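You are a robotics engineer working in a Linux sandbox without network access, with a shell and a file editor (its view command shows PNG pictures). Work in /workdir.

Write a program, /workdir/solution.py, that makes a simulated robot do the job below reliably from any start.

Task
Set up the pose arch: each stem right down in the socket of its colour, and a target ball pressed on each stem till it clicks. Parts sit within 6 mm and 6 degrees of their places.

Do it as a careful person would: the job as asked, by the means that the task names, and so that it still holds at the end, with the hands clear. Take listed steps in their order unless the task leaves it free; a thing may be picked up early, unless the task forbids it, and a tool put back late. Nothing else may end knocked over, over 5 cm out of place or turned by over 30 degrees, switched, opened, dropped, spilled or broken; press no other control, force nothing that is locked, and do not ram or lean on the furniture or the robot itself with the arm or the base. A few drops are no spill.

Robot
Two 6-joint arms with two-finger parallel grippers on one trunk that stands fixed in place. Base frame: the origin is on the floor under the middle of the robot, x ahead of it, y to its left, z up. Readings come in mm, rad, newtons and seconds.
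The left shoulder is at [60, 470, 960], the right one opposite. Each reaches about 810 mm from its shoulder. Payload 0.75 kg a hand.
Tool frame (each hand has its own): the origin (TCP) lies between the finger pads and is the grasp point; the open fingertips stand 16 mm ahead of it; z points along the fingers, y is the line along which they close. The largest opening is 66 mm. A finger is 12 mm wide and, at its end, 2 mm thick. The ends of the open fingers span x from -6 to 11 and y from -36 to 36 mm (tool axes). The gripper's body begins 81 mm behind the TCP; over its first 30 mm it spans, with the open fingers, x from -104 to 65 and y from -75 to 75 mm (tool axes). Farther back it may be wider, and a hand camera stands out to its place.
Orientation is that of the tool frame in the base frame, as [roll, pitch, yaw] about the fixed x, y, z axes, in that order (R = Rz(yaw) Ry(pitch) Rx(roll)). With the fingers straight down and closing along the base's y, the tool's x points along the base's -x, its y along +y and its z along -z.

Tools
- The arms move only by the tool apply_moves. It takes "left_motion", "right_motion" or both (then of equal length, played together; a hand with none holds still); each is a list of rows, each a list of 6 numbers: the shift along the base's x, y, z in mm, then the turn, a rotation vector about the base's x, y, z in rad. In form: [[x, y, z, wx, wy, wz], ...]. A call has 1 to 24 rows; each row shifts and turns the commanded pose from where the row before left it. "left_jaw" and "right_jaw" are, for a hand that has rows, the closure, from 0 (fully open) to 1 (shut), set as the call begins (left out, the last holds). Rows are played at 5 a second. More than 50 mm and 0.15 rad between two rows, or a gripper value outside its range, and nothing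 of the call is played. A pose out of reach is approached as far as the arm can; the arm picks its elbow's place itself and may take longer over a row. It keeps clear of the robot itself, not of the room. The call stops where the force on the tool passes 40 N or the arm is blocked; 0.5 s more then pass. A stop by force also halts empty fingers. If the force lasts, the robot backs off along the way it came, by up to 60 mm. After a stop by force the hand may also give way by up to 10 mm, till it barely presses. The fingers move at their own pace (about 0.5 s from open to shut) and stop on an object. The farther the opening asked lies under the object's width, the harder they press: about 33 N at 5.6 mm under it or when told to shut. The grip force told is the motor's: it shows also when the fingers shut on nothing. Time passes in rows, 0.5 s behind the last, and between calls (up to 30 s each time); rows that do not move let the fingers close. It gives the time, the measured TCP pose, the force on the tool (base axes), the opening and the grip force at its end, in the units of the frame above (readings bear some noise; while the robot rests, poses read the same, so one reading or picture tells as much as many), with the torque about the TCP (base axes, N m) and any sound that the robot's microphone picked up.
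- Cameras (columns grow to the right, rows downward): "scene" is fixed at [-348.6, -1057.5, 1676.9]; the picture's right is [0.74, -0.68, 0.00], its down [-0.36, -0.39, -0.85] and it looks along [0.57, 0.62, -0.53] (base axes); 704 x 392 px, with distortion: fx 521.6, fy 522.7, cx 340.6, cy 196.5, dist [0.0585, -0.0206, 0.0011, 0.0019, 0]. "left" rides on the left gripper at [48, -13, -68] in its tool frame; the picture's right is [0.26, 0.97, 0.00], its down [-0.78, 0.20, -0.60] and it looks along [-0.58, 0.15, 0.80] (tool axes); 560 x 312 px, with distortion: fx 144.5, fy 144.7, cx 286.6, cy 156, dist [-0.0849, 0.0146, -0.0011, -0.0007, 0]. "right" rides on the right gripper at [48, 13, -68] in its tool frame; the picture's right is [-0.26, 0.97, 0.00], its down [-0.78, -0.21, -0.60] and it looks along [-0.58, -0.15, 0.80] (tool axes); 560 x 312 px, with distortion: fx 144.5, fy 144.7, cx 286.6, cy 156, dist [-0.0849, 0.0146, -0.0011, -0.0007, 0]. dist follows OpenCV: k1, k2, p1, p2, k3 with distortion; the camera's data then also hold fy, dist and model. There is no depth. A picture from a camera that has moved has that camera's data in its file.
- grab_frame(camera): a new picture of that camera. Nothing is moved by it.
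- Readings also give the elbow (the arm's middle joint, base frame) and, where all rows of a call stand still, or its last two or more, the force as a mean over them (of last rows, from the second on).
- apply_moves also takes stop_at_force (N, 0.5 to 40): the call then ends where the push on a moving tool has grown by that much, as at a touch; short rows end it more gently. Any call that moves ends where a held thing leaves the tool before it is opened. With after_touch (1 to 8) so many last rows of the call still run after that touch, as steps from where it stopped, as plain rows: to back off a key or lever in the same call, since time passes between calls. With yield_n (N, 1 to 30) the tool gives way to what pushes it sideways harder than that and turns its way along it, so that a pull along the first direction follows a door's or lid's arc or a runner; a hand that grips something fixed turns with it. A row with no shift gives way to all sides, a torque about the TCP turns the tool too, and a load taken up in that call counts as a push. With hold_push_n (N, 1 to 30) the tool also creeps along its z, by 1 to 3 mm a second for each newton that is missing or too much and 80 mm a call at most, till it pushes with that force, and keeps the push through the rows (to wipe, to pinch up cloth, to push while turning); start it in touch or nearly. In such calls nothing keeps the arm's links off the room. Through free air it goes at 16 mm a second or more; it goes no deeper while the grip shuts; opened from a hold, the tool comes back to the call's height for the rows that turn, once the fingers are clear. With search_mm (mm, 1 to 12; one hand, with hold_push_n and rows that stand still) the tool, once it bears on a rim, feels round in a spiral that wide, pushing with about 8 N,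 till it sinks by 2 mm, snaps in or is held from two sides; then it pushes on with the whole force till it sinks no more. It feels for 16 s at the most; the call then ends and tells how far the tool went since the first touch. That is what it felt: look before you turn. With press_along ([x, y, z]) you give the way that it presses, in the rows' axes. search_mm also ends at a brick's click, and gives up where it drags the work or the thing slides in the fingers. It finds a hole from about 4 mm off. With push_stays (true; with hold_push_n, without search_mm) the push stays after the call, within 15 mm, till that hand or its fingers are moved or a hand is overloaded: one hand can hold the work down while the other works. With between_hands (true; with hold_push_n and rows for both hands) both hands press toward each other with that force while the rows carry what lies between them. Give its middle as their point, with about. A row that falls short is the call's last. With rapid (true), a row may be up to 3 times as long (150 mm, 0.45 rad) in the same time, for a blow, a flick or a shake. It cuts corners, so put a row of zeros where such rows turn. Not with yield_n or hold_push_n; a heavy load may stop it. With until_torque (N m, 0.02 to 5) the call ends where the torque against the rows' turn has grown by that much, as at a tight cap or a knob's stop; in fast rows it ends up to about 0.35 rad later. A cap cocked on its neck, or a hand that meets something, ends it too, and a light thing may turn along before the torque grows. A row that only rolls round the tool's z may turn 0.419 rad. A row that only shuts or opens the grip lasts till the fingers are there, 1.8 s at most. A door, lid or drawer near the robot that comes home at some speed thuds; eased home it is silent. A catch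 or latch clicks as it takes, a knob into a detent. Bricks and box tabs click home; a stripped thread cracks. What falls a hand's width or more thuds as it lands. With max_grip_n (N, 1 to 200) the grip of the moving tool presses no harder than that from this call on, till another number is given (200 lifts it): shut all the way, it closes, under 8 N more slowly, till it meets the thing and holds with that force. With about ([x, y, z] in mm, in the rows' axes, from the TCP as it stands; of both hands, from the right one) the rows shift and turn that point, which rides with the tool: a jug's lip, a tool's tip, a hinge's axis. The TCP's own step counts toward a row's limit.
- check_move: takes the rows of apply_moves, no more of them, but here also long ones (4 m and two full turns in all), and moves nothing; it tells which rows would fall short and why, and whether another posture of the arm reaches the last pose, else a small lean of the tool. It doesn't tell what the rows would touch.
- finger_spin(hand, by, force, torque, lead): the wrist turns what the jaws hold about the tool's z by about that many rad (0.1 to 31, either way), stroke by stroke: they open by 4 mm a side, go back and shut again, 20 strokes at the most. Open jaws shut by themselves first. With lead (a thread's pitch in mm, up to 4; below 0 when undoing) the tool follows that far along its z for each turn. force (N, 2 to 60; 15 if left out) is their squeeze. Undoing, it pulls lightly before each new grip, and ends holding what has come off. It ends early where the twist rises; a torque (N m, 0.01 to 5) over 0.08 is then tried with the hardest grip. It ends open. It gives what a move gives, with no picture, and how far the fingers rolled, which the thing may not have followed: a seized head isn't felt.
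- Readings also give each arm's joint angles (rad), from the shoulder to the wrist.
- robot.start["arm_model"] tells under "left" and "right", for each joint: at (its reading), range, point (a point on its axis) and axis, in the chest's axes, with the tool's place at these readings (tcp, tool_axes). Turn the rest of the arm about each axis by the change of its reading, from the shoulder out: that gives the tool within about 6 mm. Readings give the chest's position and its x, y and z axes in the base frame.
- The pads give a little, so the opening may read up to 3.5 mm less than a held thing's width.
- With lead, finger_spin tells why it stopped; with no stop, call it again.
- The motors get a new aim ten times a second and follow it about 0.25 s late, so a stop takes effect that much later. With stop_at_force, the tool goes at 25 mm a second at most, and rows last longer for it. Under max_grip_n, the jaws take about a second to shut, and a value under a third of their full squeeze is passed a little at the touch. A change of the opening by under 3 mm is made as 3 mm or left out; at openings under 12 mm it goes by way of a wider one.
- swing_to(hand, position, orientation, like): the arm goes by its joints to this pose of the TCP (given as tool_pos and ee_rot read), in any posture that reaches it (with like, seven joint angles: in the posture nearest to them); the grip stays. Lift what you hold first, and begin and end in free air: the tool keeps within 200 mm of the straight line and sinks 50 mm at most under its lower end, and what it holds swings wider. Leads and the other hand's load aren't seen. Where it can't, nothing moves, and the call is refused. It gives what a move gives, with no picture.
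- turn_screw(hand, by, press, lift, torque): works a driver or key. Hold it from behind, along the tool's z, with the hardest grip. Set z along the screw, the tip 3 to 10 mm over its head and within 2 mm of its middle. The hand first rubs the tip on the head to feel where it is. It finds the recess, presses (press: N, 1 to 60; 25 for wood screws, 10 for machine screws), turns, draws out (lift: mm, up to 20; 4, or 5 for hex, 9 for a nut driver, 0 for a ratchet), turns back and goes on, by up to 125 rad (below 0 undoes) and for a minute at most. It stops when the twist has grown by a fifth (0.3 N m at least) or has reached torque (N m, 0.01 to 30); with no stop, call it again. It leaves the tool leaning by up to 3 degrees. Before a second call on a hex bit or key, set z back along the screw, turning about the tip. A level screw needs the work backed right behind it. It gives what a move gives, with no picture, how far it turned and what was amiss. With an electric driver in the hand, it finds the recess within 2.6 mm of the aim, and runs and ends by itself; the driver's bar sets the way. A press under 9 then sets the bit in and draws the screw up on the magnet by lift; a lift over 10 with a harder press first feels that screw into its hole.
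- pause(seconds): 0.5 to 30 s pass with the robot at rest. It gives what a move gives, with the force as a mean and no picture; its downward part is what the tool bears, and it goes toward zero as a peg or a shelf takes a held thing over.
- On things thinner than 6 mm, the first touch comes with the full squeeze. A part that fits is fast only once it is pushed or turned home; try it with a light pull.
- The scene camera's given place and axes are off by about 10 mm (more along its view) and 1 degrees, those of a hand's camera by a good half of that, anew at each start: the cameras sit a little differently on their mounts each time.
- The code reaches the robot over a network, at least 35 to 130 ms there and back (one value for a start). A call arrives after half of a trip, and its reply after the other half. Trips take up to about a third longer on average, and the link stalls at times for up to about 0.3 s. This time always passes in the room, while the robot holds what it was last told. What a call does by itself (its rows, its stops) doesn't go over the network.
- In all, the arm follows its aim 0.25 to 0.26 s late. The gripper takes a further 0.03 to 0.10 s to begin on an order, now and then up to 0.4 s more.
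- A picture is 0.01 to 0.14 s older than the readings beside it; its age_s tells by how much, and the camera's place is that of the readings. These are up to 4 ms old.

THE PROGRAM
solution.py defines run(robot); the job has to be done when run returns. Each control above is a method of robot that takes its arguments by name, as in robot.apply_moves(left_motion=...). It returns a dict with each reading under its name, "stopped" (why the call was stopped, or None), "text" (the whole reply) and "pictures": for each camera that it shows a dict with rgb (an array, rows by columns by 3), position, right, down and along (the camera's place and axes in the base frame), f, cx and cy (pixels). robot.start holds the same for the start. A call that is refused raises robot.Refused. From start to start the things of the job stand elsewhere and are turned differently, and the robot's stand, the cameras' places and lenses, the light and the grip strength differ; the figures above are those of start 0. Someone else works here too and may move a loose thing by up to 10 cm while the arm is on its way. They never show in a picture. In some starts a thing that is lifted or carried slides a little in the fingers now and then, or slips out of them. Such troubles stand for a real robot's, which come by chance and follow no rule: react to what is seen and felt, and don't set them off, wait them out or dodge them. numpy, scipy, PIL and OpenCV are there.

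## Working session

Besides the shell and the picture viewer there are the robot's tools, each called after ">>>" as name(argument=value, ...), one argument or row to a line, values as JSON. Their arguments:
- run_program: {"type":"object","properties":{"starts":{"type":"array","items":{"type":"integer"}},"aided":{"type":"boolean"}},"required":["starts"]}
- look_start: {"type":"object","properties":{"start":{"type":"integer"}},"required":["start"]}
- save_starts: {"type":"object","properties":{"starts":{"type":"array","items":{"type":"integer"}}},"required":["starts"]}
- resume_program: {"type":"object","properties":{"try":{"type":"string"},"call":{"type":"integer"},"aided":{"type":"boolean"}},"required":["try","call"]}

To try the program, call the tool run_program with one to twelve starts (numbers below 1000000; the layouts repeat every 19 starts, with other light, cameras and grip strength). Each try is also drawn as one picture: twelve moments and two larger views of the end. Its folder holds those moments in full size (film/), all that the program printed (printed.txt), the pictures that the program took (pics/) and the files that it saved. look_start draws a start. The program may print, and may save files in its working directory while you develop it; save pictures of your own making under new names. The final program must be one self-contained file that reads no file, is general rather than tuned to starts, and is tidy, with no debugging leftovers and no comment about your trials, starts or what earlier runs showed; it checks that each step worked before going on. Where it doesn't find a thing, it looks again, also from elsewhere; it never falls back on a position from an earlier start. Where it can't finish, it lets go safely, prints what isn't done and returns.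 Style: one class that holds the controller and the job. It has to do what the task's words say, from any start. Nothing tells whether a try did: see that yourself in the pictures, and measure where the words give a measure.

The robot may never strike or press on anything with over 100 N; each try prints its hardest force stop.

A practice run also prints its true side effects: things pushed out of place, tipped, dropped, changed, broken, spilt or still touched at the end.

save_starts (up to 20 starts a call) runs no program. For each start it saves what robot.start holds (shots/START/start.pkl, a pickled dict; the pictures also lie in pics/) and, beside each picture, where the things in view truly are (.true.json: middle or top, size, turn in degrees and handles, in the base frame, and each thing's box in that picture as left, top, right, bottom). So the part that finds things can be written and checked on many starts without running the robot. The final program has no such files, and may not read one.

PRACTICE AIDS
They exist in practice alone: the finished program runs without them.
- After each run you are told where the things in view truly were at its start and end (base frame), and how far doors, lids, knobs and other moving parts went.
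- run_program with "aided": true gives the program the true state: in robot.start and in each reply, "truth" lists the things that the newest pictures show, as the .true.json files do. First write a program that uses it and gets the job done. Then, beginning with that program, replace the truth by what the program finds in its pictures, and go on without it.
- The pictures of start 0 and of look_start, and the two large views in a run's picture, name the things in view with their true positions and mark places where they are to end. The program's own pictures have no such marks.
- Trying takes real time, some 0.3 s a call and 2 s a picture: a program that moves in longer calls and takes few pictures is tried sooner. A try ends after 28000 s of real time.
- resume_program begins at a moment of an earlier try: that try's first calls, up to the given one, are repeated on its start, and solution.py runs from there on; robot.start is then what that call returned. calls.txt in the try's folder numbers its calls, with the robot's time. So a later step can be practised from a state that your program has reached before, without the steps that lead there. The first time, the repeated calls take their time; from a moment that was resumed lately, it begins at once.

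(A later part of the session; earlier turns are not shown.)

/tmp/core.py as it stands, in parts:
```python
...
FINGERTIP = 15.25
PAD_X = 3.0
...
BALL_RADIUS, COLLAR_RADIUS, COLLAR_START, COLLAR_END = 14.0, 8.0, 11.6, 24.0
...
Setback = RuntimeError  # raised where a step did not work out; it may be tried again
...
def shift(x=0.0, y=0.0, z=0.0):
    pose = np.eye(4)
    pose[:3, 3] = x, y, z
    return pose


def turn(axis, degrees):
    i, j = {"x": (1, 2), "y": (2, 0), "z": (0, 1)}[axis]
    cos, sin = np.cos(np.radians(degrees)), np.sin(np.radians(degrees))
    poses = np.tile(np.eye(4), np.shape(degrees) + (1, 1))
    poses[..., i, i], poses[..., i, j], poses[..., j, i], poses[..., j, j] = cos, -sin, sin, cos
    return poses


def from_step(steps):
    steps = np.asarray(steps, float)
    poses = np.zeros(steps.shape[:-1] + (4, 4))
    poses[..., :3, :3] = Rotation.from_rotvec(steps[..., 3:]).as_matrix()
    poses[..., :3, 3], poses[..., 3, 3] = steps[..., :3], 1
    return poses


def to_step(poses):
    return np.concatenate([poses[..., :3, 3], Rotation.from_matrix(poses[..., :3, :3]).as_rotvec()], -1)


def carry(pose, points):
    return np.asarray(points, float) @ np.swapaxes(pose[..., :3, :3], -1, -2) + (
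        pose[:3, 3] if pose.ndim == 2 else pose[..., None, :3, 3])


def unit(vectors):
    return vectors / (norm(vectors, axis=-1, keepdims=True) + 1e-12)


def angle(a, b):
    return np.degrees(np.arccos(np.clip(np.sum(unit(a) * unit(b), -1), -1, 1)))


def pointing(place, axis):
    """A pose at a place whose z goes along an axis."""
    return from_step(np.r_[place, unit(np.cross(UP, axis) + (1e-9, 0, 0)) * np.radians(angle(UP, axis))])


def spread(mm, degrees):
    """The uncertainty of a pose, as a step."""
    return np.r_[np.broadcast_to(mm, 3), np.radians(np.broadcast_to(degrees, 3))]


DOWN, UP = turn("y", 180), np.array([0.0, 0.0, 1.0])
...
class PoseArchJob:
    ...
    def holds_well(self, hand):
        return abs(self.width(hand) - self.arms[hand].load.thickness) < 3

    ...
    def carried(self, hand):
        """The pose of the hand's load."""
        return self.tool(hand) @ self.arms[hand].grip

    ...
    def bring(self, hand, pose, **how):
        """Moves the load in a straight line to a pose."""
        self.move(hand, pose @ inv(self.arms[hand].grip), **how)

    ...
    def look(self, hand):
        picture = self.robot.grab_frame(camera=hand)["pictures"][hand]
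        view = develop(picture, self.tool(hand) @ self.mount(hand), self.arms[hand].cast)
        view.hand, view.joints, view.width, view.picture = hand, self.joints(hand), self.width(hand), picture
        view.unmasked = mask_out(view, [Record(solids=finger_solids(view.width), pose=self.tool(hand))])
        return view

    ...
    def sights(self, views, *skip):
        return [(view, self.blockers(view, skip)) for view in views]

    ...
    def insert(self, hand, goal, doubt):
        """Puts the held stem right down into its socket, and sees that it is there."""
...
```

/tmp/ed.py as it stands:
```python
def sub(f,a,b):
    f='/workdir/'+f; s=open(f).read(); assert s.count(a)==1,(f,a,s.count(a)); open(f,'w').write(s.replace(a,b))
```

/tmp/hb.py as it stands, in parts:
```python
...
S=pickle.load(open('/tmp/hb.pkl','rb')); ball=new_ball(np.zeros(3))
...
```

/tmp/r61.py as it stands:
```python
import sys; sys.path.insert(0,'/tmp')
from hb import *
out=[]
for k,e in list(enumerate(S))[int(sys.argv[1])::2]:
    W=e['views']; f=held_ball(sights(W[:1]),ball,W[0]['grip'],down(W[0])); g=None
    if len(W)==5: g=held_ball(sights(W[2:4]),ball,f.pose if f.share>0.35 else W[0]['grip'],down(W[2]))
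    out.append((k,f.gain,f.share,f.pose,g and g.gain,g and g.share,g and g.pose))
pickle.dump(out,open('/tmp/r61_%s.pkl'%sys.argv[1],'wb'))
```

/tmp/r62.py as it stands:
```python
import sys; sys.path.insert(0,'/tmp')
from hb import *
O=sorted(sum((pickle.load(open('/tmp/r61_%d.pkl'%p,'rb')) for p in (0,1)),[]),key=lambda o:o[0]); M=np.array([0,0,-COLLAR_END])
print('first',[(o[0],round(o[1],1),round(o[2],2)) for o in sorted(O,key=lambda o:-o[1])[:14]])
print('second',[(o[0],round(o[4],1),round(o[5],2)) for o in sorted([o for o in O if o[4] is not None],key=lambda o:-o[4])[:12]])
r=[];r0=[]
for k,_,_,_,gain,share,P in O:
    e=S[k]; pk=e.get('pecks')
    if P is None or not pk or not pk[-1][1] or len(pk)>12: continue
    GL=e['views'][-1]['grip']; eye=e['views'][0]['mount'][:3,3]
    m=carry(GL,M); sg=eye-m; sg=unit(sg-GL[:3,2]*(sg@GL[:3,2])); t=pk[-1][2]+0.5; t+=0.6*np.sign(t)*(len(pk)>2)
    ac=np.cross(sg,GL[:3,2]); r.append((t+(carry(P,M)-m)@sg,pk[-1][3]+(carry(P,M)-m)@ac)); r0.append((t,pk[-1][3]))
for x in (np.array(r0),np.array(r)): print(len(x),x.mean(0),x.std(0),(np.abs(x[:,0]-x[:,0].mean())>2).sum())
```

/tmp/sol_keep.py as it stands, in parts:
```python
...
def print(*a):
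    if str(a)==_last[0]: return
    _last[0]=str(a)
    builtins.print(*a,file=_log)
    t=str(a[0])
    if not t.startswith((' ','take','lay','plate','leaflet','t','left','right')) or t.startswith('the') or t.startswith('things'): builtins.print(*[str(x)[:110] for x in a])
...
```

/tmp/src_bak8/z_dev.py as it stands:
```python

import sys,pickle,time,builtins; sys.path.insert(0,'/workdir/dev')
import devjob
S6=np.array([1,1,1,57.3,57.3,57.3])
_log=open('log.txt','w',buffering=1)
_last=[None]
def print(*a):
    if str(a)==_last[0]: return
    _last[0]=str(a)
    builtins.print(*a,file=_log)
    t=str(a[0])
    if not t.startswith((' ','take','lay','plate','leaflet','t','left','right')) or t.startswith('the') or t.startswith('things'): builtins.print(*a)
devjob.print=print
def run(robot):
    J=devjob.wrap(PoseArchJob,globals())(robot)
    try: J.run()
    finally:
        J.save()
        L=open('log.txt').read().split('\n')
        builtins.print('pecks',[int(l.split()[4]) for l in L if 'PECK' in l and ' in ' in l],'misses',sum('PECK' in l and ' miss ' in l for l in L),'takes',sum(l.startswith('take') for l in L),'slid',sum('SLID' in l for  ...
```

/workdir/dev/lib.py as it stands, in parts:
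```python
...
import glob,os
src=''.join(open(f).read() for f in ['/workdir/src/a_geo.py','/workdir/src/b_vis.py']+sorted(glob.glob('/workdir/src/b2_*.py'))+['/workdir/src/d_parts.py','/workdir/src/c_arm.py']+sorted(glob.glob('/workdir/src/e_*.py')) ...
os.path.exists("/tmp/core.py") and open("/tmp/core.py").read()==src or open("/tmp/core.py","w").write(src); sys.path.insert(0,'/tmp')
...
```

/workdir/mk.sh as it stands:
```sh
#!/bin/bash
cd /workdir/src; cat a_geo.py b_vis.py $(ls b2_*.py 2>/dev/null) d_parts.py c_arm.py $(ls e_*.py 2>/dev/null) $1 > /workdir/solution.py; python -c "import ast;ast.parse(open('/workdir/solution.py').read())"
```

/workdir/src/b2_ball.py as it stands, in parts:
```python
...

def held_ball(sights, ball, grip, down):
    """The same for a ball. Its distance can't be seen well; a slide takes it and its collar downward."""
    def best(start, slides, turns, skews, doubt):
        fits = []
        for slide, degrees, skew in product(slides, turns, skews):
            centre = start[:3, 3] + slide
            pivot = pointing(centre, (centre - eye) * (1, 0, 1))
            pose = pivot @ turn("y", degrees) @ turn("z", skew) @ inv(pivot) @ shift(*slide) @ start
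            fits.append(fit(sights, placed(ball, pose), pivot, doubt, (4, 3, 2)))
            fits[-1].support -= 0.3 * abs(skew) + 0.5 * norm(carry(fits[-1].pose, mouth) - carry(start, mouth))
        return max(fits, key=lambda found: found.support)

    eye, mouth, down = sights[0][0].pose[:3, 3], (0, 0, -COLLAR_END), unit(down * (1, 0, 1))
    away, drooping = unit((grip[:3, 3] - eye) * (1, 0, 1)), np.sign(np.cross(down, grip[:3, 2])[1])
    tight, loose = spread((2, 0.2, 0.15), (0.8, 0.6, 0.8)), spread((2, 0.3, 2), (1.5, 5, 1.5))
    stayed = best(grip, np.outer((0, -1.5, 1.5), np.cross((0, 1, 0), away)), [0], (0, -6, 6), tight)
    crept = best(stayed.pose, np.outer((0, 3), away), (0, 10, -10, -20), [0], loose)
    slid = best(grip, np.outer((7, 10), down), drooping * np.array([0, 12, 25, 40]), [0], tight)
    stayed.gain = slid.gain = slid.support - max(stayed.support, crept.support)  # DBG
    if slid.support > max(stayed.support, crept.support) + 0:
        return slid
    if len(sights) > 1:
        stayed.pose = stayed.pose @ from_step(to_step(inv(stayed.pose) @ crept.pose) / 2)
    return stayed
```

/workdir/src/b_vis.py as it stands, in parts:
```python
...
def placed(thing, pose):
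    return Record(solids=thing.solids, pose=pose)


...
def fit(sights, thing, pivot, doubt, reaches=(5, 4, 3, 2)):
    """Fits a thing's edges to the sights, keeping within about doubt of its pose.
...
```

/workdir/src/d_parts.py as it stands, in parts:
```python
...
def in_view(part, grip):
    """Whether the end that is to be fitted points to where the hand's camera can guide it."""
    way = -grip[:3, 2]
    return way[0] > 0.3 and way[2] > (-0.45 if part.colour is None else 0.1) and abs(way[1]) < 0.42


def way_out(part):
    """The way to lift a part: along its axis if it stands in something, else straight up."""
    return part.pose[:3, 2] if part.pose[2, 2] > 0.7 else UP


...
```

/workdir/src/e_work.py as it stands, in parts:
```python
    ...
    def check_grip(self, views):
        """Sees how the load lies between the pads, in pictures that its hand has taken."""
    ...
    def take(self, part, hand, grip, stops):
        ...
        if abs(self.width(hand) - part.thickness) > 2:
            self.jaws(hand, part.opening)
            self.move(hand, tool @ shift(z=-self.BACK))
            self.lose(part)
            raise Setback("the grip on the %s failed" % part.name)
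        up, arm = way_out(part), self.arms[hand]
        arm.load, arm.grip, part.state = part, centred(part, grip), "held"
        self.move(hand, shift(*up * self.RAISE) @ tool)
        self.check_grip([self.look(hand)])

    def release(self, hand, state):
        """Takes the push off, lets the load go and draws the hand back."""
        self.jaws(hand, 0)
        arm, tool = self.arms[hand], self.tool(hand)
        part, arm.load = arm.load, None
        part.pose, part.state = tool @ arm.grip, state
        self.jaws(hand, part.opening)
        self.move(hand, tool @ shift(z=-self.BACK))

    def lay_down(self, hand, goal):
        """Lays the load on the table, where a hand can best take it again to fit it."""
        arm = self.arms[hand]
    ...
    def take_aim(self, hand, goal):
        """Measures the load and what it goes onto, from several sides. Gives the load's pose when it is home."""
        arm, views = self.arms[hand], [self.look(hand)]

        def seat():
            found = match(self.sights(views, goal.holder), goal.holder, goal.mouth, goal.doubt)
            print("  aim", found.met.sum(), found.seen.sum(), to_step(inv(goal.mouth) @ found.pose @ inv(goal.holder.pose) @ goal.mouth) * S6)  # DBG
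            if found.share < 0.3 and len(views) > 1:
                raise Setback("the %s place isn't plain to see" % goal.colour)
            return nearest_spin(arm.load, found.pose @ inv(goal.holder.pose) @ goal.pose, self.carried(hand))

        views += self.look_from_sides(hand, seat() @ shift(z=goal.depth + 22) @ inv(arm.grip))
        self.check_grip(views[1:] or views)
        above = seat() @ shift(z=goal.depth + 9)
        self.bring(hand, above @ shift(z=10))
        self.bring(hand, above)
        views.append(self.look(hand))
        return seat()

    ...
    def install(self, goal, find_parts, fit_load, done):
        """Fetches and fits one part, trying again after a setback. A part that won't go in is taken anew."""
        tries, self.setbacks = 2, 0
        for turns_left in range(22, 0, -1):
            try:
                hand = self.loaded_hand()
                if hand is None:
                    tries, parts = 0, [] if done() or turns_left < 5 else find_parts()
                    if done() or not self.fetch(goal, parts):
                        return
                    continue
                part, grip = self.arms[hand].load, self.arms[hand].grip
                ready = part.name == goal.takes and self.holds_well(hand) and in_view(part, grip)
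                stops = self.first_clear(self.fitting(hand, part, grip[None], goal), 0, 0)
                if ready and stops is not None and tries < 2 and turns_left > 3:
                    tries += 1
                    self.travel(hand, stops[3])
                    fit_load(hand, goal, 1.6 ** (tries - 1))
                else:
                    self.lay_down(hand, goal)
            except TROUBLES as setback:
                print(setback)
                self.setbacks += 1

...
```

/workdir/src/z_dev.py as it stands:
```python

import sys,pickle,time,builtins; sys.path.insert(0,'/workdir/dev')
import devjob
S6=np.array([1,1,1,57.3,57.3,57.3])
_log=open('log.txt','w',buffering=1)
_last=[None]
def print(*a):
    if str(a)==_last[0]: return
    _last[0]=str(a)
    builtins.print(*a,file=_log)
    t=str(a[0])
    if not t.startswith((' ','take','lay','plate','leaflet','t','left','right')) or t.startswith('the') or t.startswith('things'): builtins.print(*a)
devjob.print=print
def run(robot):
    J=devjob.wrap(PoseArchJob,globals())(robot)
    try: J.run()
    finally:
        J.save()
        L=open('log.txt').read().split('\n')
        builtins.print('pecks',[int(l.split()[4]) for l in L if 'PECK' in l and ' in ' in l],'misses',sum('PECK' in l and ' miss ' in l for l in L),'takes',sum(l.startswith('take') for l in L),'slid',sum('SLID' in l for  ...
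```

```bash
cd /workdir; cat > /tmp/e6.py <<'EOF'
import sys,re; sys.path.insert(0,'/tmp')
from ed import sub
s=open('/workdir/src/b2_ball.py').read()
i=s.index('def held_ball')
s=s[:i]+'''def held_ball(sights, ball, grip, down):
    """The same for a ball. Its distance can't be seen well; a slide takes it and its collar down or outward."""
    def best(start, slides, turns, skews, doubt):
        fits = []
        for slide, degrees, skew in product(slides, turns, skews):
            centre = start[:3, 3] + slide
            pivot = pointing(centre, (centre - eye) * (1, 0, 1))
            pose = pivot @ turn("y", degrees) @ turn("z", skew) @ inv(pivot) @ shift(*slide) @ start
            found = fit(sights, placed(ball, pose), pivot, doubt, (4, 3, 2))
            found.change = norm(carry(found.pose - start, (0, 0, -COLLAR_END)))
            found.support -= 0.3 * abs(skew) + 0.5 * found.change
            fits.append(found)
        return max(fits, key=lambda found: found.support)

    eye = sights[0][0].pose[:3, 3]
    away, down = unit((grip[:3, 3] - eye) * (1, 0, 1)), unit(down * (1, 0, 1))
    tight, loose = spread((2, 0.2, 0.15), (0.8, 0.6, 0.8)), spread((2, 0.3, 2), (1.5, 5, 1.5))
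    stayed = best(grip, np.outer((0, -1.5, 1.5), np.cross((0, 1, 0), away)), [0], (0, -6, 6), tight)
    crept = best(stayed.pose, np.outer((0, 3), away), (0, 10, -10, -20), [0], loose)
    for way in (UP, unit(UP + down), down) if angle(UP, down) > 20 else [down]:
        drooping = np.sign(np.cross(way, grip[:3, 2])[1]) * np.array([0, 12, 25, 40])
        slid = best(grip, np.outer((7, 10), way), drooping, [0], tight)
        stayed.gain = slid.gain = crept.gain = max(getattr(stayed, "gain", -99), slid.support - crept.support)  # DBG
        if slid.support + 3 > crept.support:
            return slid
    if crept.change > 9:
        return crept
    if len(sights) > 1:
        stayed.pose = stayed.pose @ from_step(to_step(inv(stayed.pose) @ crept.pose) / 2)
    return stayed
'''
open('/workdir/src/b2_ball.py','w').write(s)
EOF
python /tmp/e6.py; python -c "import sys; sys.path.insert(0,'/workdir/dev'); import lib"
time (OMP_NUM_THREADS=1 python /tmp/r61.py 0 & OMP_NUM_THREADS=1 python /tmp/r61.py 1; wait); cat >> /tmp/r62.py <<'EOF'
for k,g1,s1,P1,g2,s2,P2 in O:
    G=S[k]['grip']; c1=norm(carry(P1-G,M)); c2=norm(carry(P2-P1,M)) if P2 is not None else 0
    if c1>7 or c2>7: print(k,'%.1f %.1f'%(c1,c2),'%.2f'%s1,s2 and round(s2,2),P1[:3,3],P2 is not None and P2[:3,3],len(S[k].get('pecks') or []))
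EOF
python /tmp/r62.py | sed 's/np.float64//g'
```

```text
first [(382, (13.3), (0.68)), (379, (10.7), (0.54)), (417, (9.9), (0.82)), (115, (-0.9), (0.75)), (299, (-2.0), (0.81)), (130, (-6.4), (0.69)), (322, (-6.7), (0.51)), (203, (-7.0), (0.63)), (360, (-7.2), (0.8)), (102, (-8.5), (0.48)), (34, (-8.6), (0.69)), (113, (-10.2), (0.63)), (93, (-10.8), (0.53)), (353, (-10.9), (0.58))]
second [(177, (13.4), (0.82)), (102, (-9.5), (0.66)), (402, (-11.7), (0.75)), (169, (-15.3), (0.52)), (178, (-16.5), (0.58)), (77, (-17.1), (0.77)), (155, (-17.1), (0.75)), (115, (-17.4), (0.8)), (312, (-17.9), (0.72)), (372, (-18.5), (0.71)), (33, (-19.0), (0.84)), (204, (-19.9), (0.69))]
331 [ 0.42 -0.09] [1.32 0.63] 46
331 [-0.27 -0.05] [1.58 0.66] 30
177 0.4 22.5 0.74 0.82 [2.22 0.27 6.42] [ 2.69  0.19 13.82] 6
196 2.1 11.8 0.42 0.86 [5.29 0.23 7.56] [ 2.53 -0.17 10.91] 19
299 16.6 2.5 0.81 0.73 [ 2.99 -0.25 12.51] [ 2.91 -0.44 12.14] 4
379 10.0 0.0 0.54 None [ 1.96  0.32 16.75] False 0
382 25.2 0.0 0.68 None [ 1.47 -0.06 15.95] False 0
417 16.8 1.0 0.82 0.8 [ 3.74 -0.07 13.61] [ 4.21  0.06 13.09] 15
439 11.3 0.0 0.86 None [ 2.12  0.02 12.04] False 2
real	4m0.901s
user	7m37.392s
sys	0m6.521s
```

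```bash
cd /workdir; cat > /tmp/e7.py <<'EOF'
import sys,re; sys.path.insert(0,'/tmp')
from ed import sub
sub('src/d_parts.py','''def way_out(part):''','''def about_to_fall(part, grip):
    """Whether a part is a ball that has slid to the edge of the pads."""
    return part.colour is None and (grip[2, 3] > FINGERTIP - 3.5 or abs(grip[0, 3] - PAD_X) > 6)


def way_out(part):''')
sub('src/e_work.py','''        self.check_grip([self.look(hand)])

''','''        self.check_grip([self.look(hand)])
        if about_to_fall(part, arm.grip):
            self.put_back(hand)
            raise Setback("the ball slid as it was lifted")

    def put_back(self, hand):
        """Lets a ball go just over where it was lifted from; if it stood on a peg, over that."""
        ball, pose = self.arms[hand].load, self.carried(hand)
        lifted = carry(pose, ball.hull)[:, 2].min() - carry(ball.pose, ball.hull)[:, 2].min()
        self.bring(hand, shift(z=(12 if ball.pose[2, 2] > 0.7 else 2) - lifted) @ pose)
        self.release(hand, "glimpsed")

''')
sub('src/e_work.py','''        self.check_grip(views[1:] or views)
''','''        self.check_grip(views[1:] or views)
        if about_to_fall(arm.load, arm.grip):
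            raise Setback("the ball has slid on the way")
''')
sub('src/e_work.py','''                ready = part.name == goal.takes and self.holds_well(hand) and in_view(part, grip)
''','''                ready = (part.name == goal.takes and self.holds_well(hand) and in_view(part, grip)
                         and not about_to_fall(part, grip))
''')
EOF
python /tmp/e7.py; ./mk.sh z_dev.py
```

```text
(no output)
```

>>> run_program(
  starts=[5018,5024,5028,5029,5030,5031,5032,5033,5034],
)

```text
start 5018: the program ran to its end; ended at 1047 s after 779 calls; force stops 0; side effects: none; picture: runs/040_start5018/film.png
truly, at the start (base frame, mm): red stem middle [370.0, 225.0, 788.0], turned -90.0 degrees; yellow stem middle [370.0, 360.0, 798.0], turned -90.0 degrees; green stem middle [370.0, 180.0, 808.0], turned -90.0 degrees; blue stem middle [370.0, 270.0, 798.0], turned -90.0 degrees; purple stem middle [370.0, 315.0, 788.0], turned -90.0 degrees; target ball middle [335.0, -82.0, 753.0], turned 10.0 degrees; target ball middle [461.0, -233.0, 753.0], turned 73.0 degrees; target ball middle [302.0, -233.0, 753.0], turned -94.0 degrees; target ball middle [553.0, -303.0, 753.0], turned 116.0 degrees; target ball middle [278.0, -406.0, 753.0], turned 114.0 degrees
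truly, at the end (base frame, mm): red stem middle [510.0, 131.0, 799.0], turned 90.0 degrees; yellow stem middle [492.0, 62.0, 842.0], turned -90.0 degrees; green stem middle [510.0, -20.0, 868.0], turned 180.0 degrees; blue stem middle [492.0, -102.0, 842.0], turned -6.0 degrees; purple stem middle [510.0, -171.0, 799.0], turned 0.0 degrees; target ball middle [510.0, -20.0, 940.0], turned 172.0 degrees; target ball middle [471.0, -122.0, 897.0], turned -86.0 degrees; target ball middle [471.0, 82.0, 897.0], turned -135.0 degrees; target ball middle [509.0, -203.0, 840.0], turned 174.0 degrees; target ball middle [510.0, 163.0, 840.0], turned 176.0 degrees
the ball has slipped between the pads
the right arm stopped in row 1 (right hand): the held thing left the tool; the commanded pose is now the measured one
the ball lies otherwise than planned for
The pose arch is set up.
pecks [0, 0, 0, 1, 0, 0, 3, 2, 0, 1] misses 7 takes 15 slid 1

start 5024: the program ran to its end; ended at 962 s after 679 calls; force stops 0; side effects: none; picture: runs/040_start5024/film.png
truly, at the start (base frame, mm): red stem middle [420.0, 275.0, 788.0], turned -90.0 degrees; yellow stem middle [420.0, 410.0, 798.0], turned -90.0 degrees; green stem middle [420.0, 230.0, 808.0], turned -90.0 degrees; blue stem middle [420.0, 320.0, 798.0], turned -90.0 degrees; purple stem middle [420.0, 365.0, 788.0], turned -90.0 degrees; target ball middle [483.0, -212.0, 753.0], turned -44.0 degrees; target ball middle [343.0, -212.0, 753.0], turned -15.0 degrees; target ball middle [384.0, -265.0, 754.0], turned 121.0 degrees; target ball middle [336.0, -358.0, 753.0], turned 175.0 degrees; target ball middle [477.0, -379.0, 753.0], turned -43.0 degrees; leaflet middle [748.0, -107.0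, 873.0], turned -93.0 degrees
truly, at the end (base frame, mm): red stem middle [560.0, 181.0, 799.0], turned 90.0 degrees; yellow stem middle [542.0, 112.0, 842.0], turned -90.0 degrees; green stem middle [560.0, 30.0, 868.0], turned -90.0 degrees; blue stem middle [542.0, -52.0, 842.0], turned -6.0 degrees; purple stem middle [560.0, -121.0, 799.0], turned 0.0 degrees; target ball middle [560.0, 30.0, 940.0], turned -166.0 degrees; target ball middle [521.0, -72.0, 897.0], turned -92.0 degrees; target ball middle [521.0, 132.0, 897.0], turned -81.0 degrees; target ball middle [560.0, 213.0, 840.0], turned 168.0 degrees; target ball middle [561.0, -153.0, 840.0], turned -18.0 degrees
the ball lies otherwise than planned for
The pose arch is set up.
pecks [0, 0, 0, 1, 0, 0, 0, 2, 0, 0] misses 3 takes 14 slid 0

start 5028: the program ran to its end; ended at 1281 s after 903 calls; force stops 0; side effects: none; picture: runs/040_start5028/film.png
truly, at the start (base frame, mm): red stem middle [370.0, 175.0, 788.0], turned -90.0 degrees; yellow stem middle [370.0, 310.0, 798.0], turned -90.0 degrees; green stem middle [370.0, 130.0, 808.0], turned -90.0 degrees; blue stem middle [370.0, 220.0, 798.0], turned -90.0 degrees; purple stem middle [370.0, 265.0, 788.0], turned -90.0 degrees; target ball middle [524.0, -306.0, 753.0], turned 163.0 degrees; target ball middle [431.0, -336.0, 753.0], turned -99.0 degrees; target ball middle [279.0, -456.0, 753.0], turned 135.0 degrees; target ball middle [546.0, -468.0, 753.0], turned -147.0 degrees; target ball middle [575.0, -534.0, 753.0], turned 9.0 degrees; leaflet middle [716.0, -203.0, 873.0], turned -93.0 degrees
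truly, at the end (base frame, mm): red stem middle [511.0, 81.0, 799.0], turned 90.0 degrees; yellow stem middle [492.0, 12.0, 842.0], turned 6.0 degrees; green stem middle [510.0, -70.0, 868.0], turned -90.0 degrees; blue stem middle [492.0, -152.0, 842.0], turned -6.0 degrees; purple stem middle [510.0, -221.0, 799.0], turned 1.0 degrees; target ball middle [510.0, -70.0, 940.0], turned 162.0 degrees; target ball middle [471.0, -172.0, 897.0], turned 126.0 degrees; target ball middle [512.0, 113.0, 840.0], turned -65.0 degrees; target ball middle [471.0, 32.0, 897.0], turned -140.0 degrees
things near the blue stem aren't where they were
the left arm can't follow the line
The pose arch is set up.
pecks [0, 0, 0, 11, 0, 0, 1, 0, 0, 0, 0] misses 12 takes 17 slid 2

start 5029: the program ran to its end; ended at 1055 s after 765 calls; force stops 0; side effects: none; picture: runs/040_start5029/film.png
truly, at the start (base frame, mm): red stem middle [420.0, 275.0, 788.0], turned -90.0 degrees; yellow stem middle [420.0, 410.0, 798.0], turned -90.0 degrees; green stem middle [420.0, 230.0, 808.0], turned -90.0 degrees; blue stem middle [420.0, 320.0, 798.0], turned -90.0 degrees; purple stem middle [420.0, 365.0, 788.0], turned -90.0 degrees; target ball middle [472.0, -63.0, 753.0], turned -104.0 degrees; target ball middle [335.0, -58.0, 753.0], turned -52.0 degrees; target ball middle [338.0, -247.0, 753.0], turned -142.0 degrees; target ball middle [435.0, -312.0, 759.0], turned 85.0 degrees; target ball middle [613.0, -298.0, 753.0], turned -67.0 degrees
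truly, at the end (base frame, mm): red stem middle [560.0, 181.0, 799.0], turned 180.0 degrees; yellow stem middle [542.0, 112.0, 842.0], turned -90.0 degrees; green stem middle [560.0, 30.0, 868.0], turned -90.0 degrees; blue stem middle [542.0, -52.0, 842.0], turned -6.0 degrees; purple stem middle [560.0, -121.0, 799.0], turned 0.0 degrees; target ball middle [560.0, 30.0, 940.0], turned -125.0 degrees; target ball middle [521.0, -72.0, 897.0], turned -80.0 degrees; target ball middle [521.0, 132.0, 897.0], turned -136.0 degrees; target ball middle [560.0, 213.0, 840.0], turned 172.0 degrees; target ball middle [560.0, -153.0, 840.0], turned -158.0 degrees
the ball has slid on the way
The pose arch is set up.
pecks [0, 1, 0, 0, 0, 0, 4, 0, 0, 0] misses 5 takes 14 slid 1

start 5030: the program ran to its end; ended at 919 s after 671 calls; force stops 0; side effects: none; picture: runs/040_start5030/film.png
truly, at the start (base frame, mm): red stem middle [420.0, 275.0, 788.0], turned -90.0 degrees; yellow stem middle [420.0, 410.0, 798.0], turned -90.0 degrees; green stem middle [420.0, 230.0, 808.0], turned -90.0 degrees; blue stem middle [420.0, 320.0, 798.0], turned -90.0 degrees; purple stem middle [420.0, 365.0, 788.0], turned -90.0 degrees; target ball middle [426.0, -102.0, 754.0], turned 80.0 degrees; target ball middle [519.0, -192.0, 753.0], turned -76.0 degrees; target ball middle [337.0, -161.0, 753.0], turned -130.0 degrees; target ball middle [309.0, -343.0, 753.0], turned 173.0 degrees; target ball middle [348.0, -396.0, 753.0], turned -9.0 degrees; leaflet middle [760.0, -5.0, 873.0], turned -83.0 degrees
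truly, at the end (base frame, mm): red stem middle [560.0, 181.0, 799.0], turned 90.0 degrees; yellow stem middle [542.0, 112.0, 842.0], turned -90.0 degrees; green stem middle [560.0, 30.0, 868.0], turned -90.0 degrees; blue stem middle [542.0, -52.0, 842.0], turned -6.0 degrees; purple stem middle [560.0, -121.0, 799.0], turned 1.0 degrees; target ball middle [560.0, 30.0, 940.0], turned -162.0 degrees; target ball middle [521.0, -72.0, 897.0], turned -126.0 degrees; target ball middle [521.0, 132.0, 897.0], turned -131.0 degrees; target ball middle [561.0, -153.0, 840.0], turned -159.0 degrees; target ball middle [561.0, 213.0, 840.0], turned -165.0 degrees
the ball lies otherwise than planned for
The pose arch is set up.
pecks [0, 0, 0, 0, 0, 0, 0, 0, 0, 0] misses 0 takes 14 slid 0

start 5031: the program ran to its end; ended at 956 s after 711 calls; force stops 0; side effects: none; picture: runs/040_start5031/film.png
truly, at the start (base frame, mm): red stem middle [420.0, 175.0, 788.0], turned -90.0 degrees; yellow stem middle [420.0, 310.0, 798.0], turned -90.0 degrees; green stem middle [420.0, 130.0, 808.0], turned -90.0 degrees; blue stem middle [420.0, 220.0, 798.0], turned -90.0 degrees; purple stem middle [420.0, 265.0, 788.0], turned -90.0 degrees; target ball middle [399.0, -173.0, 753.0], turned -102.0 degrees; target ball middle [326.0, -272.0, 753.0], turned -128.0 degrees; target ball middle [553.0, -304.0, 753.0], turned -82.0 degrees; target ball middle [620.0, -301.0, 753.0], turned -47.0 degrees; target ball middle [366.0, -389.0, 753.0], turned 180.0 degrees
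truly, at the end (base frame, mm): red stem middle [560.0, 81.0, 799.0], turned 90.0 degrees; yellow stem middle [542.0, 12.0, 842.0], turned -91.0 degrees; green stem middle [560.0, -70.0, 868.0], turned -90.0 degrees; blue stem middle [542.0, -152.0, 842.0], turned -6.0 degrees; target ball middle [560.0, -70.0, 940.0], turned -174.0 degrees; target ball middle [561.0, 113.0, 840.0], turned -162.0 degrees; target ball middle [521.0, -172.0, 897.0], turned 156.0 degrees; target ball middle [521.0, 32.0, 897.0], turned -135.0 degrees; target ball middle [562.0, -253.0, 840.0], turned -154.0 degrees
The pose arch is set up.
pecks [0, 0, 0, 0, 0, 0, 0, 2, 0, 3] misses 5 takes 13 slid 3

start 5032: the program ran to its end; ended at 990 s after 752 calls; force stops 0; side effects: none; picture: runs/040_start5032/film.png
truly, at the start (base frame, mm): red stem middle [370.0, 275.0, 788.0], turned -90.0 degrees; yellow stem middle [370.0, 410.0, 798.0], turned -90.0 degrees; green stem middle [370.0, 230.0, 808.0], turned -90.0 degrees; blue stem middle [370.0, 320.0, 798.0], turned -90.0 degrees; purple stem middle [370.0, 365.0, 788.0], turned -90.0 degrees; target ball middle [336.0, -14.0, 753.0], turned 132.0 degrees; target ball middle [355.0, -174.0, 759.0], turned 65.0 degrees; target ball middle [304.0, -236.0, 753.0], turned 8.0 degrees; target ball middle [506.0, -286.0, 753.0], turned -160.0 degrees; target ball middle [470.0, -229.0, 753.0], turned 20.0 degrees
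truly, at the end (base frame, mm): red stem middle [510.0, 181.0, 799.0], turned 90.0 degrees; yellow stem middle [492.0, 112.0, 842.0], turned -90.0 degrees; green stem middle [510.0, 30.0, 868.0], turned 180.0 degrees; blue stem middle [492.0, -52.0, 842.0], turned -6.0 degrees; purple stem middle [510.0, -121.0, 799.0], turned 0.0 degrees; target ball middle [472.0, -72.0, 897.0], turned 162.0 degrees; target ball middle [511.0, 213.0, 840.0], turned -175.0 degrees; target ball middle [510.0, -153.0, 840.0], turned -175.0 degrees; target ball middle [471.0, 132.0, 897.0], turned -142.0 degrees
The pose arch is set up.
pecks [0, 0, 0, 0, 0, 0, 0, 1, 7, 0] misses 8 takes 13 slid 0

start 5033: the program ran to its end; ended at 1258 s after 897 calls; force stops 0; side effects: none; picture: runs/040_start5033/film.png
truly, at the start (base frame, mm): red stem middle [470.0, 225.0, 788.0], turned -90.0 degrees; yellow stem middle [470.0, 360.0, 798.0], turned -90.0 degrees; green stem middle [470.0, 180.0, 808.0], turned -90.0 degrees; blue stem middle [470.0, 270.0, 798.0], turned -90.0 degrees; purple stem middle [470.0, 315.0, 788.0], turned -90.0 degrees; target ball middle [474.0, -68.0, 753.0], turned -136.0 degrees; target ball middle [589.0, -287.0, 753.0], turned -119.0 degrees; target ball middle [409.0, -330.0, 753.0], turned -14.0 degrees; target ball middle [406.0, -395.0, 753.0], turned 10.0 degrees; target ball middle [597.0, -381.0, 753.0], turned 44.0 degrees
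truly, at the end (base frame, mm): red stem middle [610.0, 131.0, 799.0], turned 90.0 degrees; yellow stem middle [592.0, 62.0, 842.0], turned 6.0 degrees; green stem middle [610.0, -20.0, 868.0], turned -90.0 degrees; blue stem middle [592.0, -102.0, 842.0], turned -6.0 degrees; purple stem middle [610.0, -171.0, 799.0], turned 90.0 degrees; target ball middle [610.0, -20.0, 940.0], turned 87.0 degrees; target ball middle [571.0, -122.0, 897.0], turned 161.0 degrees; target ball middle [571.0, 82.0, 897.0], turned -147.0 degrees; target ball middle [611.0, 163.0, 840.0], turned 154.0 degrees; target ball middle [610.0, -203.0, 840.0], turned -157.0 degrees
things near the green stem aren't where they were
the right arm stopped in row 7 (right hand): the held thing left the tool; the commanded pose is now the measured one
things near the purple stem aren't where they were
the right arm stopped in row 3 (right hand): the held thing left the tool; the commanded pose is now the measured one
the purple stem has jumped out of the grip
The pose arch is set up.
pecks [0, 0, 0, 0, 0, 4, 0, 2, 0] misses 7 takes 18 slid 4

start 5034: the program ran to its end; ended at 1594 s after 1160 calls; force stops 0; side effects: none; picture: runs/040_start5034/film.png
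truly, at the start (base frame, mm): red stem middle [370.0, 275.0, 788.0], turned -90.0 degrees; yellow stem middle [370.0, 410.0, 798.0], turned -90.0 degrees; green stem middle [370.0, 230.0, 808.0], turned -90.0 degrees; blue stem middle [370.0, 320.0, 798.0], turned -90.0 degrees; purple stem middle [370.0, 365.0, 788.0], turned -90.0 degrees; target ball middle [295.0, -119.0, 753.0], turned 59.0 degrees; target ball middle [390.0, -171.0, 758.0], turned 5.0 degrees; target ball middle [581.0, -251.0, 753.0], turned -40.0 degrees; target ball middle [331.0, -318.0, 753.0], turned 37.0 degrees; target ball middle [292.0, -322.0, 753.0], turned 139.0 degrees
truly, at the end (base frame, mm): red stem middle [510.0, 181.0, 799.0], turned 90.0 degrees; yellow stem middle [492.0, 112.0, 842.0], turned -91.0 degrees; green stem middle [510.0, 30.0, 868.0], turned 180.0 degrees; blue stem middle [492.0, -52.0, 842.0], turned -6.0 degrees; purple stem middle [510.0, -121.0, 799.0], turned 0.0 degrees; target ball middle [471.0, -72.0, 897.0], turned 158.0 degrees; target ball middle [510.0, 30.0, 940.0], turned -159.0 degrees; target ball middle [471.0, 132.0, 897.0], turned -130.0 degrees; target ball middle [510.0, 213.0, 840.0], turned -19.0 degrees; target ball middle [510.0, -153.0, 840.0], turned -80.0 degrees
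the purple place isn't plain to see
the purple place isn't plain to see
the purple place isn't plain to see
the purple place isn't plain to see
the purple place isn't plain to see
the purple place isn't plain to see
the purple place isn't plain to see
the purple place isn't plain to see
The pose arch is set up.
pecks [0, 0, 0, 0, 0, 0, 0, 1, 0, 0, 2] misses 23 takes 18 slid 0
```

```bash
cd /workdir; grep -v "^   push" runs/040_start5034/log.txt | grep -n "" | awk '/take purple/{p=1} p' | grep -v "change\|width\|noticed\|examined" | cut -c1-150 | head -70
```

```text
46:take purple stem left [  55.      0.     46.77   -0.   -123.01   -0.  ] [ 0.21  0.47  2.23 -1.09  1.14  2.62] 187
49:  grip 0.77 [-0.14  0.39 -0.13  0.55  1.59 -0.13] 
50:lay purple stem left [-215.    105.     12.4   127.29  127.29   -0.  ] 198
51:  grip 0.79 [ 0.24 -0.01  0.13  0.09  0.05  0.35] 
52:take purple stem right [  55.      0.     46.77   -0.   -123.01   -0.  ] [1.09 0.92 1.25 0.56 0.53 2.31] 207
53:  locate [140.  15.] [157.  23.]
56:  grip 0.90 [ 0.22  0.27  0.28  0.09 -1.27 -0.14] 
57:  aim 42.0 46.0 [-0.8   0.21  0.76  0.14 -0.09 -0.05]
58:  grip 0.82 [-0.43  0.09 -0.14  0.43  0.49  0.2 ] 
59:  aim 177.0 194.0 [-0.69  0.19  0.72  0.17 -0.19  0.19]
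60:  aim 243.0 267.0 [-0.69  0.28  0.69  0.14 -0.23  0.14]
61:  PECK purple right stem 0 in spot -0.55 -0.12 at -1.43 -1.25 z -0.46 slope 0.85 253
62:  seated [17. 10.] [20. 14.] [-0.05 -0.18  0.63  0.98 -0.11  0.1 ]
63:take blue stem left [  58.35    0.     48.95   -0.   -123.01   -0.  ] [ 0.07  0.45  2.26 -1.21  1.09  2.6 ] 257
66:  grip 0.78 [ 0.48  0.05  0.48 -0.23 -1.23 -0.01] 
67:lay blue stem left [-215.    105.     12.4   127.29  127.29    0.  ] 275
68:  grip 0.83 [ 0.19 -0.03  0.14  0.    0.16  0.3 ] 
69:take blue stem right [  58.35    0.     48.95   -0.   -123.01   -0.  ] [1.1  0.94 1.22 0.54 0.54 2.33] 284
70:  locate [107.  13.] [111.  21.]
73:  grip 0.73 [ 0.85  0.28  0.84 -0.41 -1.4  -0.93] 
74:  aim 63.0 71.0 [-0.87 -0.39  0.61 -0.28 -0.07 -0.12]
75:  grip 0.72 [ 0.14  0.31  0.35  0.76 -0.21  0.09] 
76:  aim 175.0 201.0 [-0.93 -0.19  0.48 -0.32 -0.11 -0.19]
77:  aim 243.0 284.0 [-0.95 -0.06  0.57 -0.21 -0.09 -0.14]
78:  PECK blue right stem 0 in spot -0.55 -0.12 at -0.30 0.77 z -1.36 slope 0.93 327
79:  seated [20. 11.] [25. 11.] [ 0.1   0.11  0.15  1.77 -0.07 -0.21]
85:take ball right [   3.      0.      6.5    -0.   -105.01   -0.  ] [ 0.69  0.61  1.71  0.15  0.85 -2.53] 378
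88:  grip 0.91 [ 0.59  0.04  0.42  0.49  0.52 -1.42] 
89:  aim 18.0 19.0 [ 0.08  1.13 -1.39  0.19 -0.38  0.03]
90:  grip 0.85 [-0.31 -0.24  0.53  0.12 -0.39  0.17] 
91:  aim 62.0 97.0 [-1.01  0.69 -0.02  0.01 -0.26 -0.65]
92:  aim 89.0 139.0 [-1.02  0.72 -0.05 -0.05 -0.1  -1.57]
93:   #417 text: heard: snap
94:  PECK green right ball 0 in spot -0.55 -0.10 at -0.44 -0.68 z 0.44 slope 0.18 417
95:  lost ball [ -0.06   1.75 204.2 ]
96:  crowned [37. 28. 17.] [40. 30. 23.] [-0.61  0.91  0.15  0.02 -0.19  0.13]
97:take ball right [   3.      0.      9.     -0.   -118.01   -0.  ] [ 0.87  0.5   1.99 -2.71 -0.52 -0.32] 421
100:  grip 0.64 [ 0.87  0.71  0.69  1.95 -0.29 -3.94] 
101:  aim 26.0 28.0 [-0.26 -1.41 -2.26  0.38 -0.87 -1.36]
102:  grip 0.72 [-0.77 -0.29  0.83 -1.    2.52  1.74] 
103:  aim 77.0 111.0 [-2.39  0.26 -0.03  0.78 -0.47 -1.68]
104:  aim 125.0 159.0 [-2.48  0.5   0.11  0.15 -0.85 -1.88]
105:   #464 text: heard: snap
106:  PECK blue right ball 0 in spot -0.49 0.12 at 0.60 -0.44 z -0.60 slope 0.34 464
107:  lost ball [ -40.5  -101.02  160.55]
108:  crowned [37. 29. 15.] [41. 33. 22.] [-0.66 -1.19  0.25 -0.25 -1.44 -0.85]
109:take ball right [   3.      0.      6.5    -0.   -105.01   -0.  ] [ 0.37  0.95  1.05  0.13  1.11 -2.05] 468
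112:  grip 0.91 [ 0.4   0.08  0.45  0.11  1.29 -0.24] 
113:  aim 22.0 24.0 [-0.67  2.2  -0.58  0.56  0.    1.03]
114:  grip 0.83 [-0.11 -0.19  0.59 -0.01  0.58  0.62] 
115:  aim 75.0 99.0 [-2.83  0.88  0.72 -0.29 -0.4   0.91]
116:  aim 117.0 144.0 [-2.72  0.89  0.65 -0.14 -0.77  1.07]
117:  PECK yellow right ball 0 miss spot -0.55 -0.11 at 0.40 1.89 z 9.01 slope 0.12 502
118:   #515 text: heard: snap
119:  PECK yellow right ball 1 in spot -0.55 -0.11 at -0.70 -0.04 z -0.56 slope 0.12 515
120:  lost ball [-41.02 102.05 160.74]
121:  crowned [44. 26. 18.] [45. 29. 25.] [-0.92  1.95  0.29 -0.14 -1.17  1.8 ]
122:take ball right [   3.      0.      9.     -0.   -130.01   -0.  ] [ 0.66  0.5   2.01 -0.26  0.94 -0.17] 519
125:  grip 0.62 [-0.61  0.77 -0.14  1.12 -0.15 -3.24] 
126:  aim 23.0 31.0 [ 0.75  0.33  0.24 -0.29 -0.35 -1.33]
127:  grip 0.67 [ 0.1  -0.45  1.35 -0.01 -0.32  0.43] 
128:  aim 78.0 108.0 [ 0.5  -0.95  0.46  0.33 -0.15 -1.52]
129:  aim 115.0 162.0 [ 0.51 -0.92  0.41  0.44 -0.25 -1.96]
130:  PECK purple right ball 0 miss spot -0.55 -0.11 at -0.49 -1.59 z 9.83 slope 0.59 552
131:  PECK purple right ball 1 miss spot 0.00 0.00 at -0.19 0.10 z 9.68 slope 0.59 559
132:  PECK purple right ball 2 miss spot 1.03 -0.02 at 2.08 -0.29 z 10.11 slope 0.59 566
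133:  PECK purple right ball 3 miss spot 0.55 0.11 at -0.08 0.05 z 9.85 slope 0.59 571
134:  PECK purple right ball 4 miss spot -1.51 0.14 at -2.11 -0.69 z 9.62 slope 0.59 578
135:  PECK purple right ball 5 miss spot 1.03 -0.02 at 0.95 1.77 z 10.00 slope 0.59 584
136:  PECK purple right ball 6 miss spot 1.03 -0.02 at 0.24 1.27 z 9.76 slope 0.59 592
```

```bash
cd /workdir; grep -v "^   push" runs/040_start5034/log.txt | grep -n "" | sed -n '137,235p' | grep -v "change\|width\|noticed\|examined" | cut -c1-130
```

```text
137:  PECK purple right ball 7 miss spot 0.97 -0.26 at 0.80 -0.14 z 9.95 slope 0.59 600
138:  PECK purple right ball 8 miss spot -1.45 0.39 at -1.64 0.93 z 9.39 slope 0.59 606
139:  PECK purple right ball 9 miss spot -1.34 -0.16 at -2.85 0.81 z 9.59 slope 0.59 613
140:  PECK purple right ball 10 miss spot -1.10 -0.23 at -1.99 -0.40 z 9.82 slope 0.59 619
141:  PECK purple right ball 11 miss spot 1.58 0.10 at 2.25 0.65 z 10.15 slope 0.59 625
142:  aim 25.0 33.0 [ 3.07  0.95 -0.23  0.43  0.67 -1.7 ]
143:  grip 0.84 [-0.36 -0.24  0.46  0.05  0.27  0.02] 
144:  aim 75.0 109.0 [ 2.09 -0.06  0.59 -0.2   0.21 -2.31]
145:  aim 106.0 167.0 [ 2.   -0.22  0.52 -0.45  1.06 -1.29]
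146:  PECK purple right ball 0 miss spot -0.55 -0.11 at -1.34 -0.98 z 9.20 slope 0.55 643
147:  PECK purple right ball 1 miss spot 0.07 0.24 at 1.26 -0.95 z 10.08 slope 0.55 649
148:  PECK purple right ball 2 miss spot -0.17 0.31 at -0.55 0.84 z 9.67 slope 0.55 654
149:  PECK purple right ball 3 miss spot 0.24 -0.07 at -0.55 -0.02 z 9.83 slope 0.55 660
150:  PECK purple right ball 4 miss spot 0.86 0.28 at 0.64 1.25 z 9.64 slope 0.55 666
151:  PECK purple right ball 5 miss spot -2.23 0.36 at -4.63 -0.06 z 8.36 slope 0.55 672
152:  PECK purple right ball 6 miss spot -2.23 0.36 at -0.73 0.22 z 9.23 slope 0.55 679
153:  PECK purple right ball 7 miss spot -2.30 0.12 at -2.72 1.33 z 1.40 slope 0.55 694
154:lay ball right [-208.53    4.21   26.18  147.86   85.37  -51.25] 696
155:  grip 0.89 [ 0.06  0.03  0.07 -0.8   0.12  0.9 ] 
157:take ball right [   3.      0.      6.5    -0.   -105.01   -0.  ] [0.47 0.32 2.33 0.19 0.62 2.64] 719
160:  grip 0.79 [ 0.21  0.21  0.37  0.45  0.86 -1.32] 
161:  aim 4.0 19.0 [-0.66  0.44 -1.22 -0.01 -0.01 -0.01]
162:  grip 0.81 [-0.38 -0.16  1.07  0.23  0.65 -0.4 ] 
163:  aim 13.0 100.0 [ 1.55 -0.21 -0.39 -0.18  0.3   0.05]
164:the purple place isn't plain to see
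165:  aim 5.0 21.0 [-0.87 -0.79 -1.28  0.09  0.01  0.04]
166:  grip 0.81 [-0.22 -0.1   0.42  0.15 -0.29 -0.02] 
167:  aim 7.0 100.0 [ 2.01 -0.59  0.11 -0.01  0.05  0.06]
168:the purple place isn't plain to see
169:lay ball right [-138.5   -63.94   26.62   76.37  132.28  -20.46] 756
170:  grip 0.84 [ 0.05  0.04  0.1   0.08 -0.02 -0.14] 
172:take ball right [   3.      0.      9.     -0.   -105.01   -0.  ] [ 0.95  0.81  1.31 -0.05  0.95  2.17] 779
175:  grip 0.53 [ 0.17  0.14  0.22 -0.09  0.23  0.39] 
176:  aim 6.0 20.0 [-0.83  0.2  -0.92  0.2  -0.06  0.03]
177:  grip 0.76 [-0.44  0.06  1.12  0.74 -0.7  -2.52] 
178:  aim 15.0 96.0 [ 0.86 -0.37 -0.67  0.13  0.04 -0.05]
179:the purple place isn't plain to see
180:  aim 6.0 24.0 [-0.31 -0.83 -0.44 -0.08 -0.06  0.04]
181:  grip 0.80 [-0.46 -0.15  0.63  0.02  0.75  0.22] 
182:  aim 15.0 97.0 [ 2.51 -0.24 -0.88 -0.41 -0.14 -0.04]
183:the purple place isn't plain to see
184:lay ball right [-138.5   -63.94   26.62   76.37  132.28  -20.46] 812
185:  grip 0.80 [ 0.1   0.05  0.15  0.03 -0.25 -0.06] 
187:take ball right [   3.      0.      6.5    -0.   -105.01   -0.  ] [0.93 0.87 1.21 0.01 1.08 2.05] 832
190:  grip 0.74 [-1.03  0.   -0.4  -0.09  0.43  0.29] 
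191:  aim 4.0 22.0 [-0.73 -0.81 -1.32 -0.03 -0.02  0.06]
192:  grip 0.80 [ 0.59 -0.04  0.66  0.13  1.2  -0.8 ] 
193:  aim 12.0 105.0 [ 3.31 -0.27 -1.35 -0.32  0.    0.05]
194:the purple place isn't plain to see
195:  aim 4.0 20.0 [-0.74  0.48 -1.54 -0.07 -0.02 -0.01]
196:  grip 0.77 [-0.16 -0.06  0.22 -0.02  0.06 -0.04] 
197:  aim 9.0 106.0 [ 1.38  0.17  0.82 -0.02  0.02  0.14]
198:the purple place isn't plain to see
199:lay ball right [-138.5   -63.94   26.62   76.37  132.28  -20.46] 863
200:  grip 0.86 [-0.15 -0.01  0.14 -0.06 -0.02  0.13] 
202:take ball right [   3.      0.      6.5    -0.   -105.01   -0.  ] [ 0.93  0.87  1.2  -0.01  1.09  2.06] 886
205:  grip 0.57 [ 0.25  0.2   0.29 -0.33  0.15  1.01] 
206:  aim 5.0 19.0 [-0.43  1.33 -0.38  0.09  0.02  0.  ]
207:  grip 0.79 [-0.39 -0.07  1.14  0.69 -0.37 -1.67] 
208:  aim 14.0 97.0 [ 0.83 -0.05 -1.07  0.23 -0.   -0.02]
209:the purple place isn't plain to see
210:  aim 7.0 22.0 [-0.48  0.65 -0.63 -0.    0.01  0.03]
211:  grip 0.80 [-0.46 -0.13  0.65  0.15 -0.17 -0.26] 
212:  aim 18.0 103.0 [ 0.99 -0.07 -0.71 -0.25  0.07  0.01]
213:the purple place isn't plain to see
214:lay ball right [-138.5   -63.94   26.62   76.37  132.28  -20.46] 919
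215:  grip 0.85 [ 0.09  0.11  0.13  0.16 -0.21 -0.3 ] 
217:take ball left [   3.      0.      6.5    -0.   -105.01   -0.  ] [-1.06  0.74  1.46 -0.06  0.88  1.07] 940
220:  grip 0.81 [ 0.79  0.06  0.6  -0.53 -0.09  2.15] 
221:  aim 21.0 26.0 [-0.58  0.9  -0.12  0.05 -0.46  0.15]
222:  grip 0.77 [-0.14  0.03  0.22 -0.39  1.56  1.31] 
223:  aim 77.0 108.0 [-1.2   0.48  0.04  0.89 -1.41  0.91]
224:  aim 110.0 157.0 [-1.3   0.6   0.07  0.69 -1.82  0.83]
225:   #984 text: heard: snap
226:  PECK red left ball 0 in spot -0.50 -0.05 at -1.51 -0.57 z 0.20 slope 0.07 984
227:  lost ball [ -1.15 185.94 102.65]
228:  crowned [43. 31. 21.] [46. 33. 26.] [ 0.92  0.82  1.04  0.14 -0.02  1.45]
229:  inspect red stem 0.9454545454545454 [24. 23. 17.] [26. 23. 19.] [ 0.2   0.08  0.04 -0.62  1.84  0.05]
230:  inspect yellow stem 0.933920704845815 [22. 29. 14.] [26. 32. 17.] [ 0.24 -0.27 -1.16 -0.48  0.54  0.84]
231:  inspect green stem 0.9190751445086706 [14. 28. 15.] [18. 30. 18.] [ 0.07 -0.05 -0.29 -0.15  0.32  0.03]
232:  inspect blue stem 0.9495798319327731 [16. 30. 10.] [23. 34. 13.] [ 0.23  0.01 -1.18  0.11 -0.2  -0.78]
233:  inspect purple stem 0.9590909090909091 [1. 0.] [26. 10.] [-0.08 -0.13 -0.76  0.71 -0.46  0.01]
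234:  lost purple stem [   0.   -124.94   24.31]
235:  spot purple stem 1 0.86 34.0 [  40.7  -295.85   10.54    1.95 -232.18   15.51]
```

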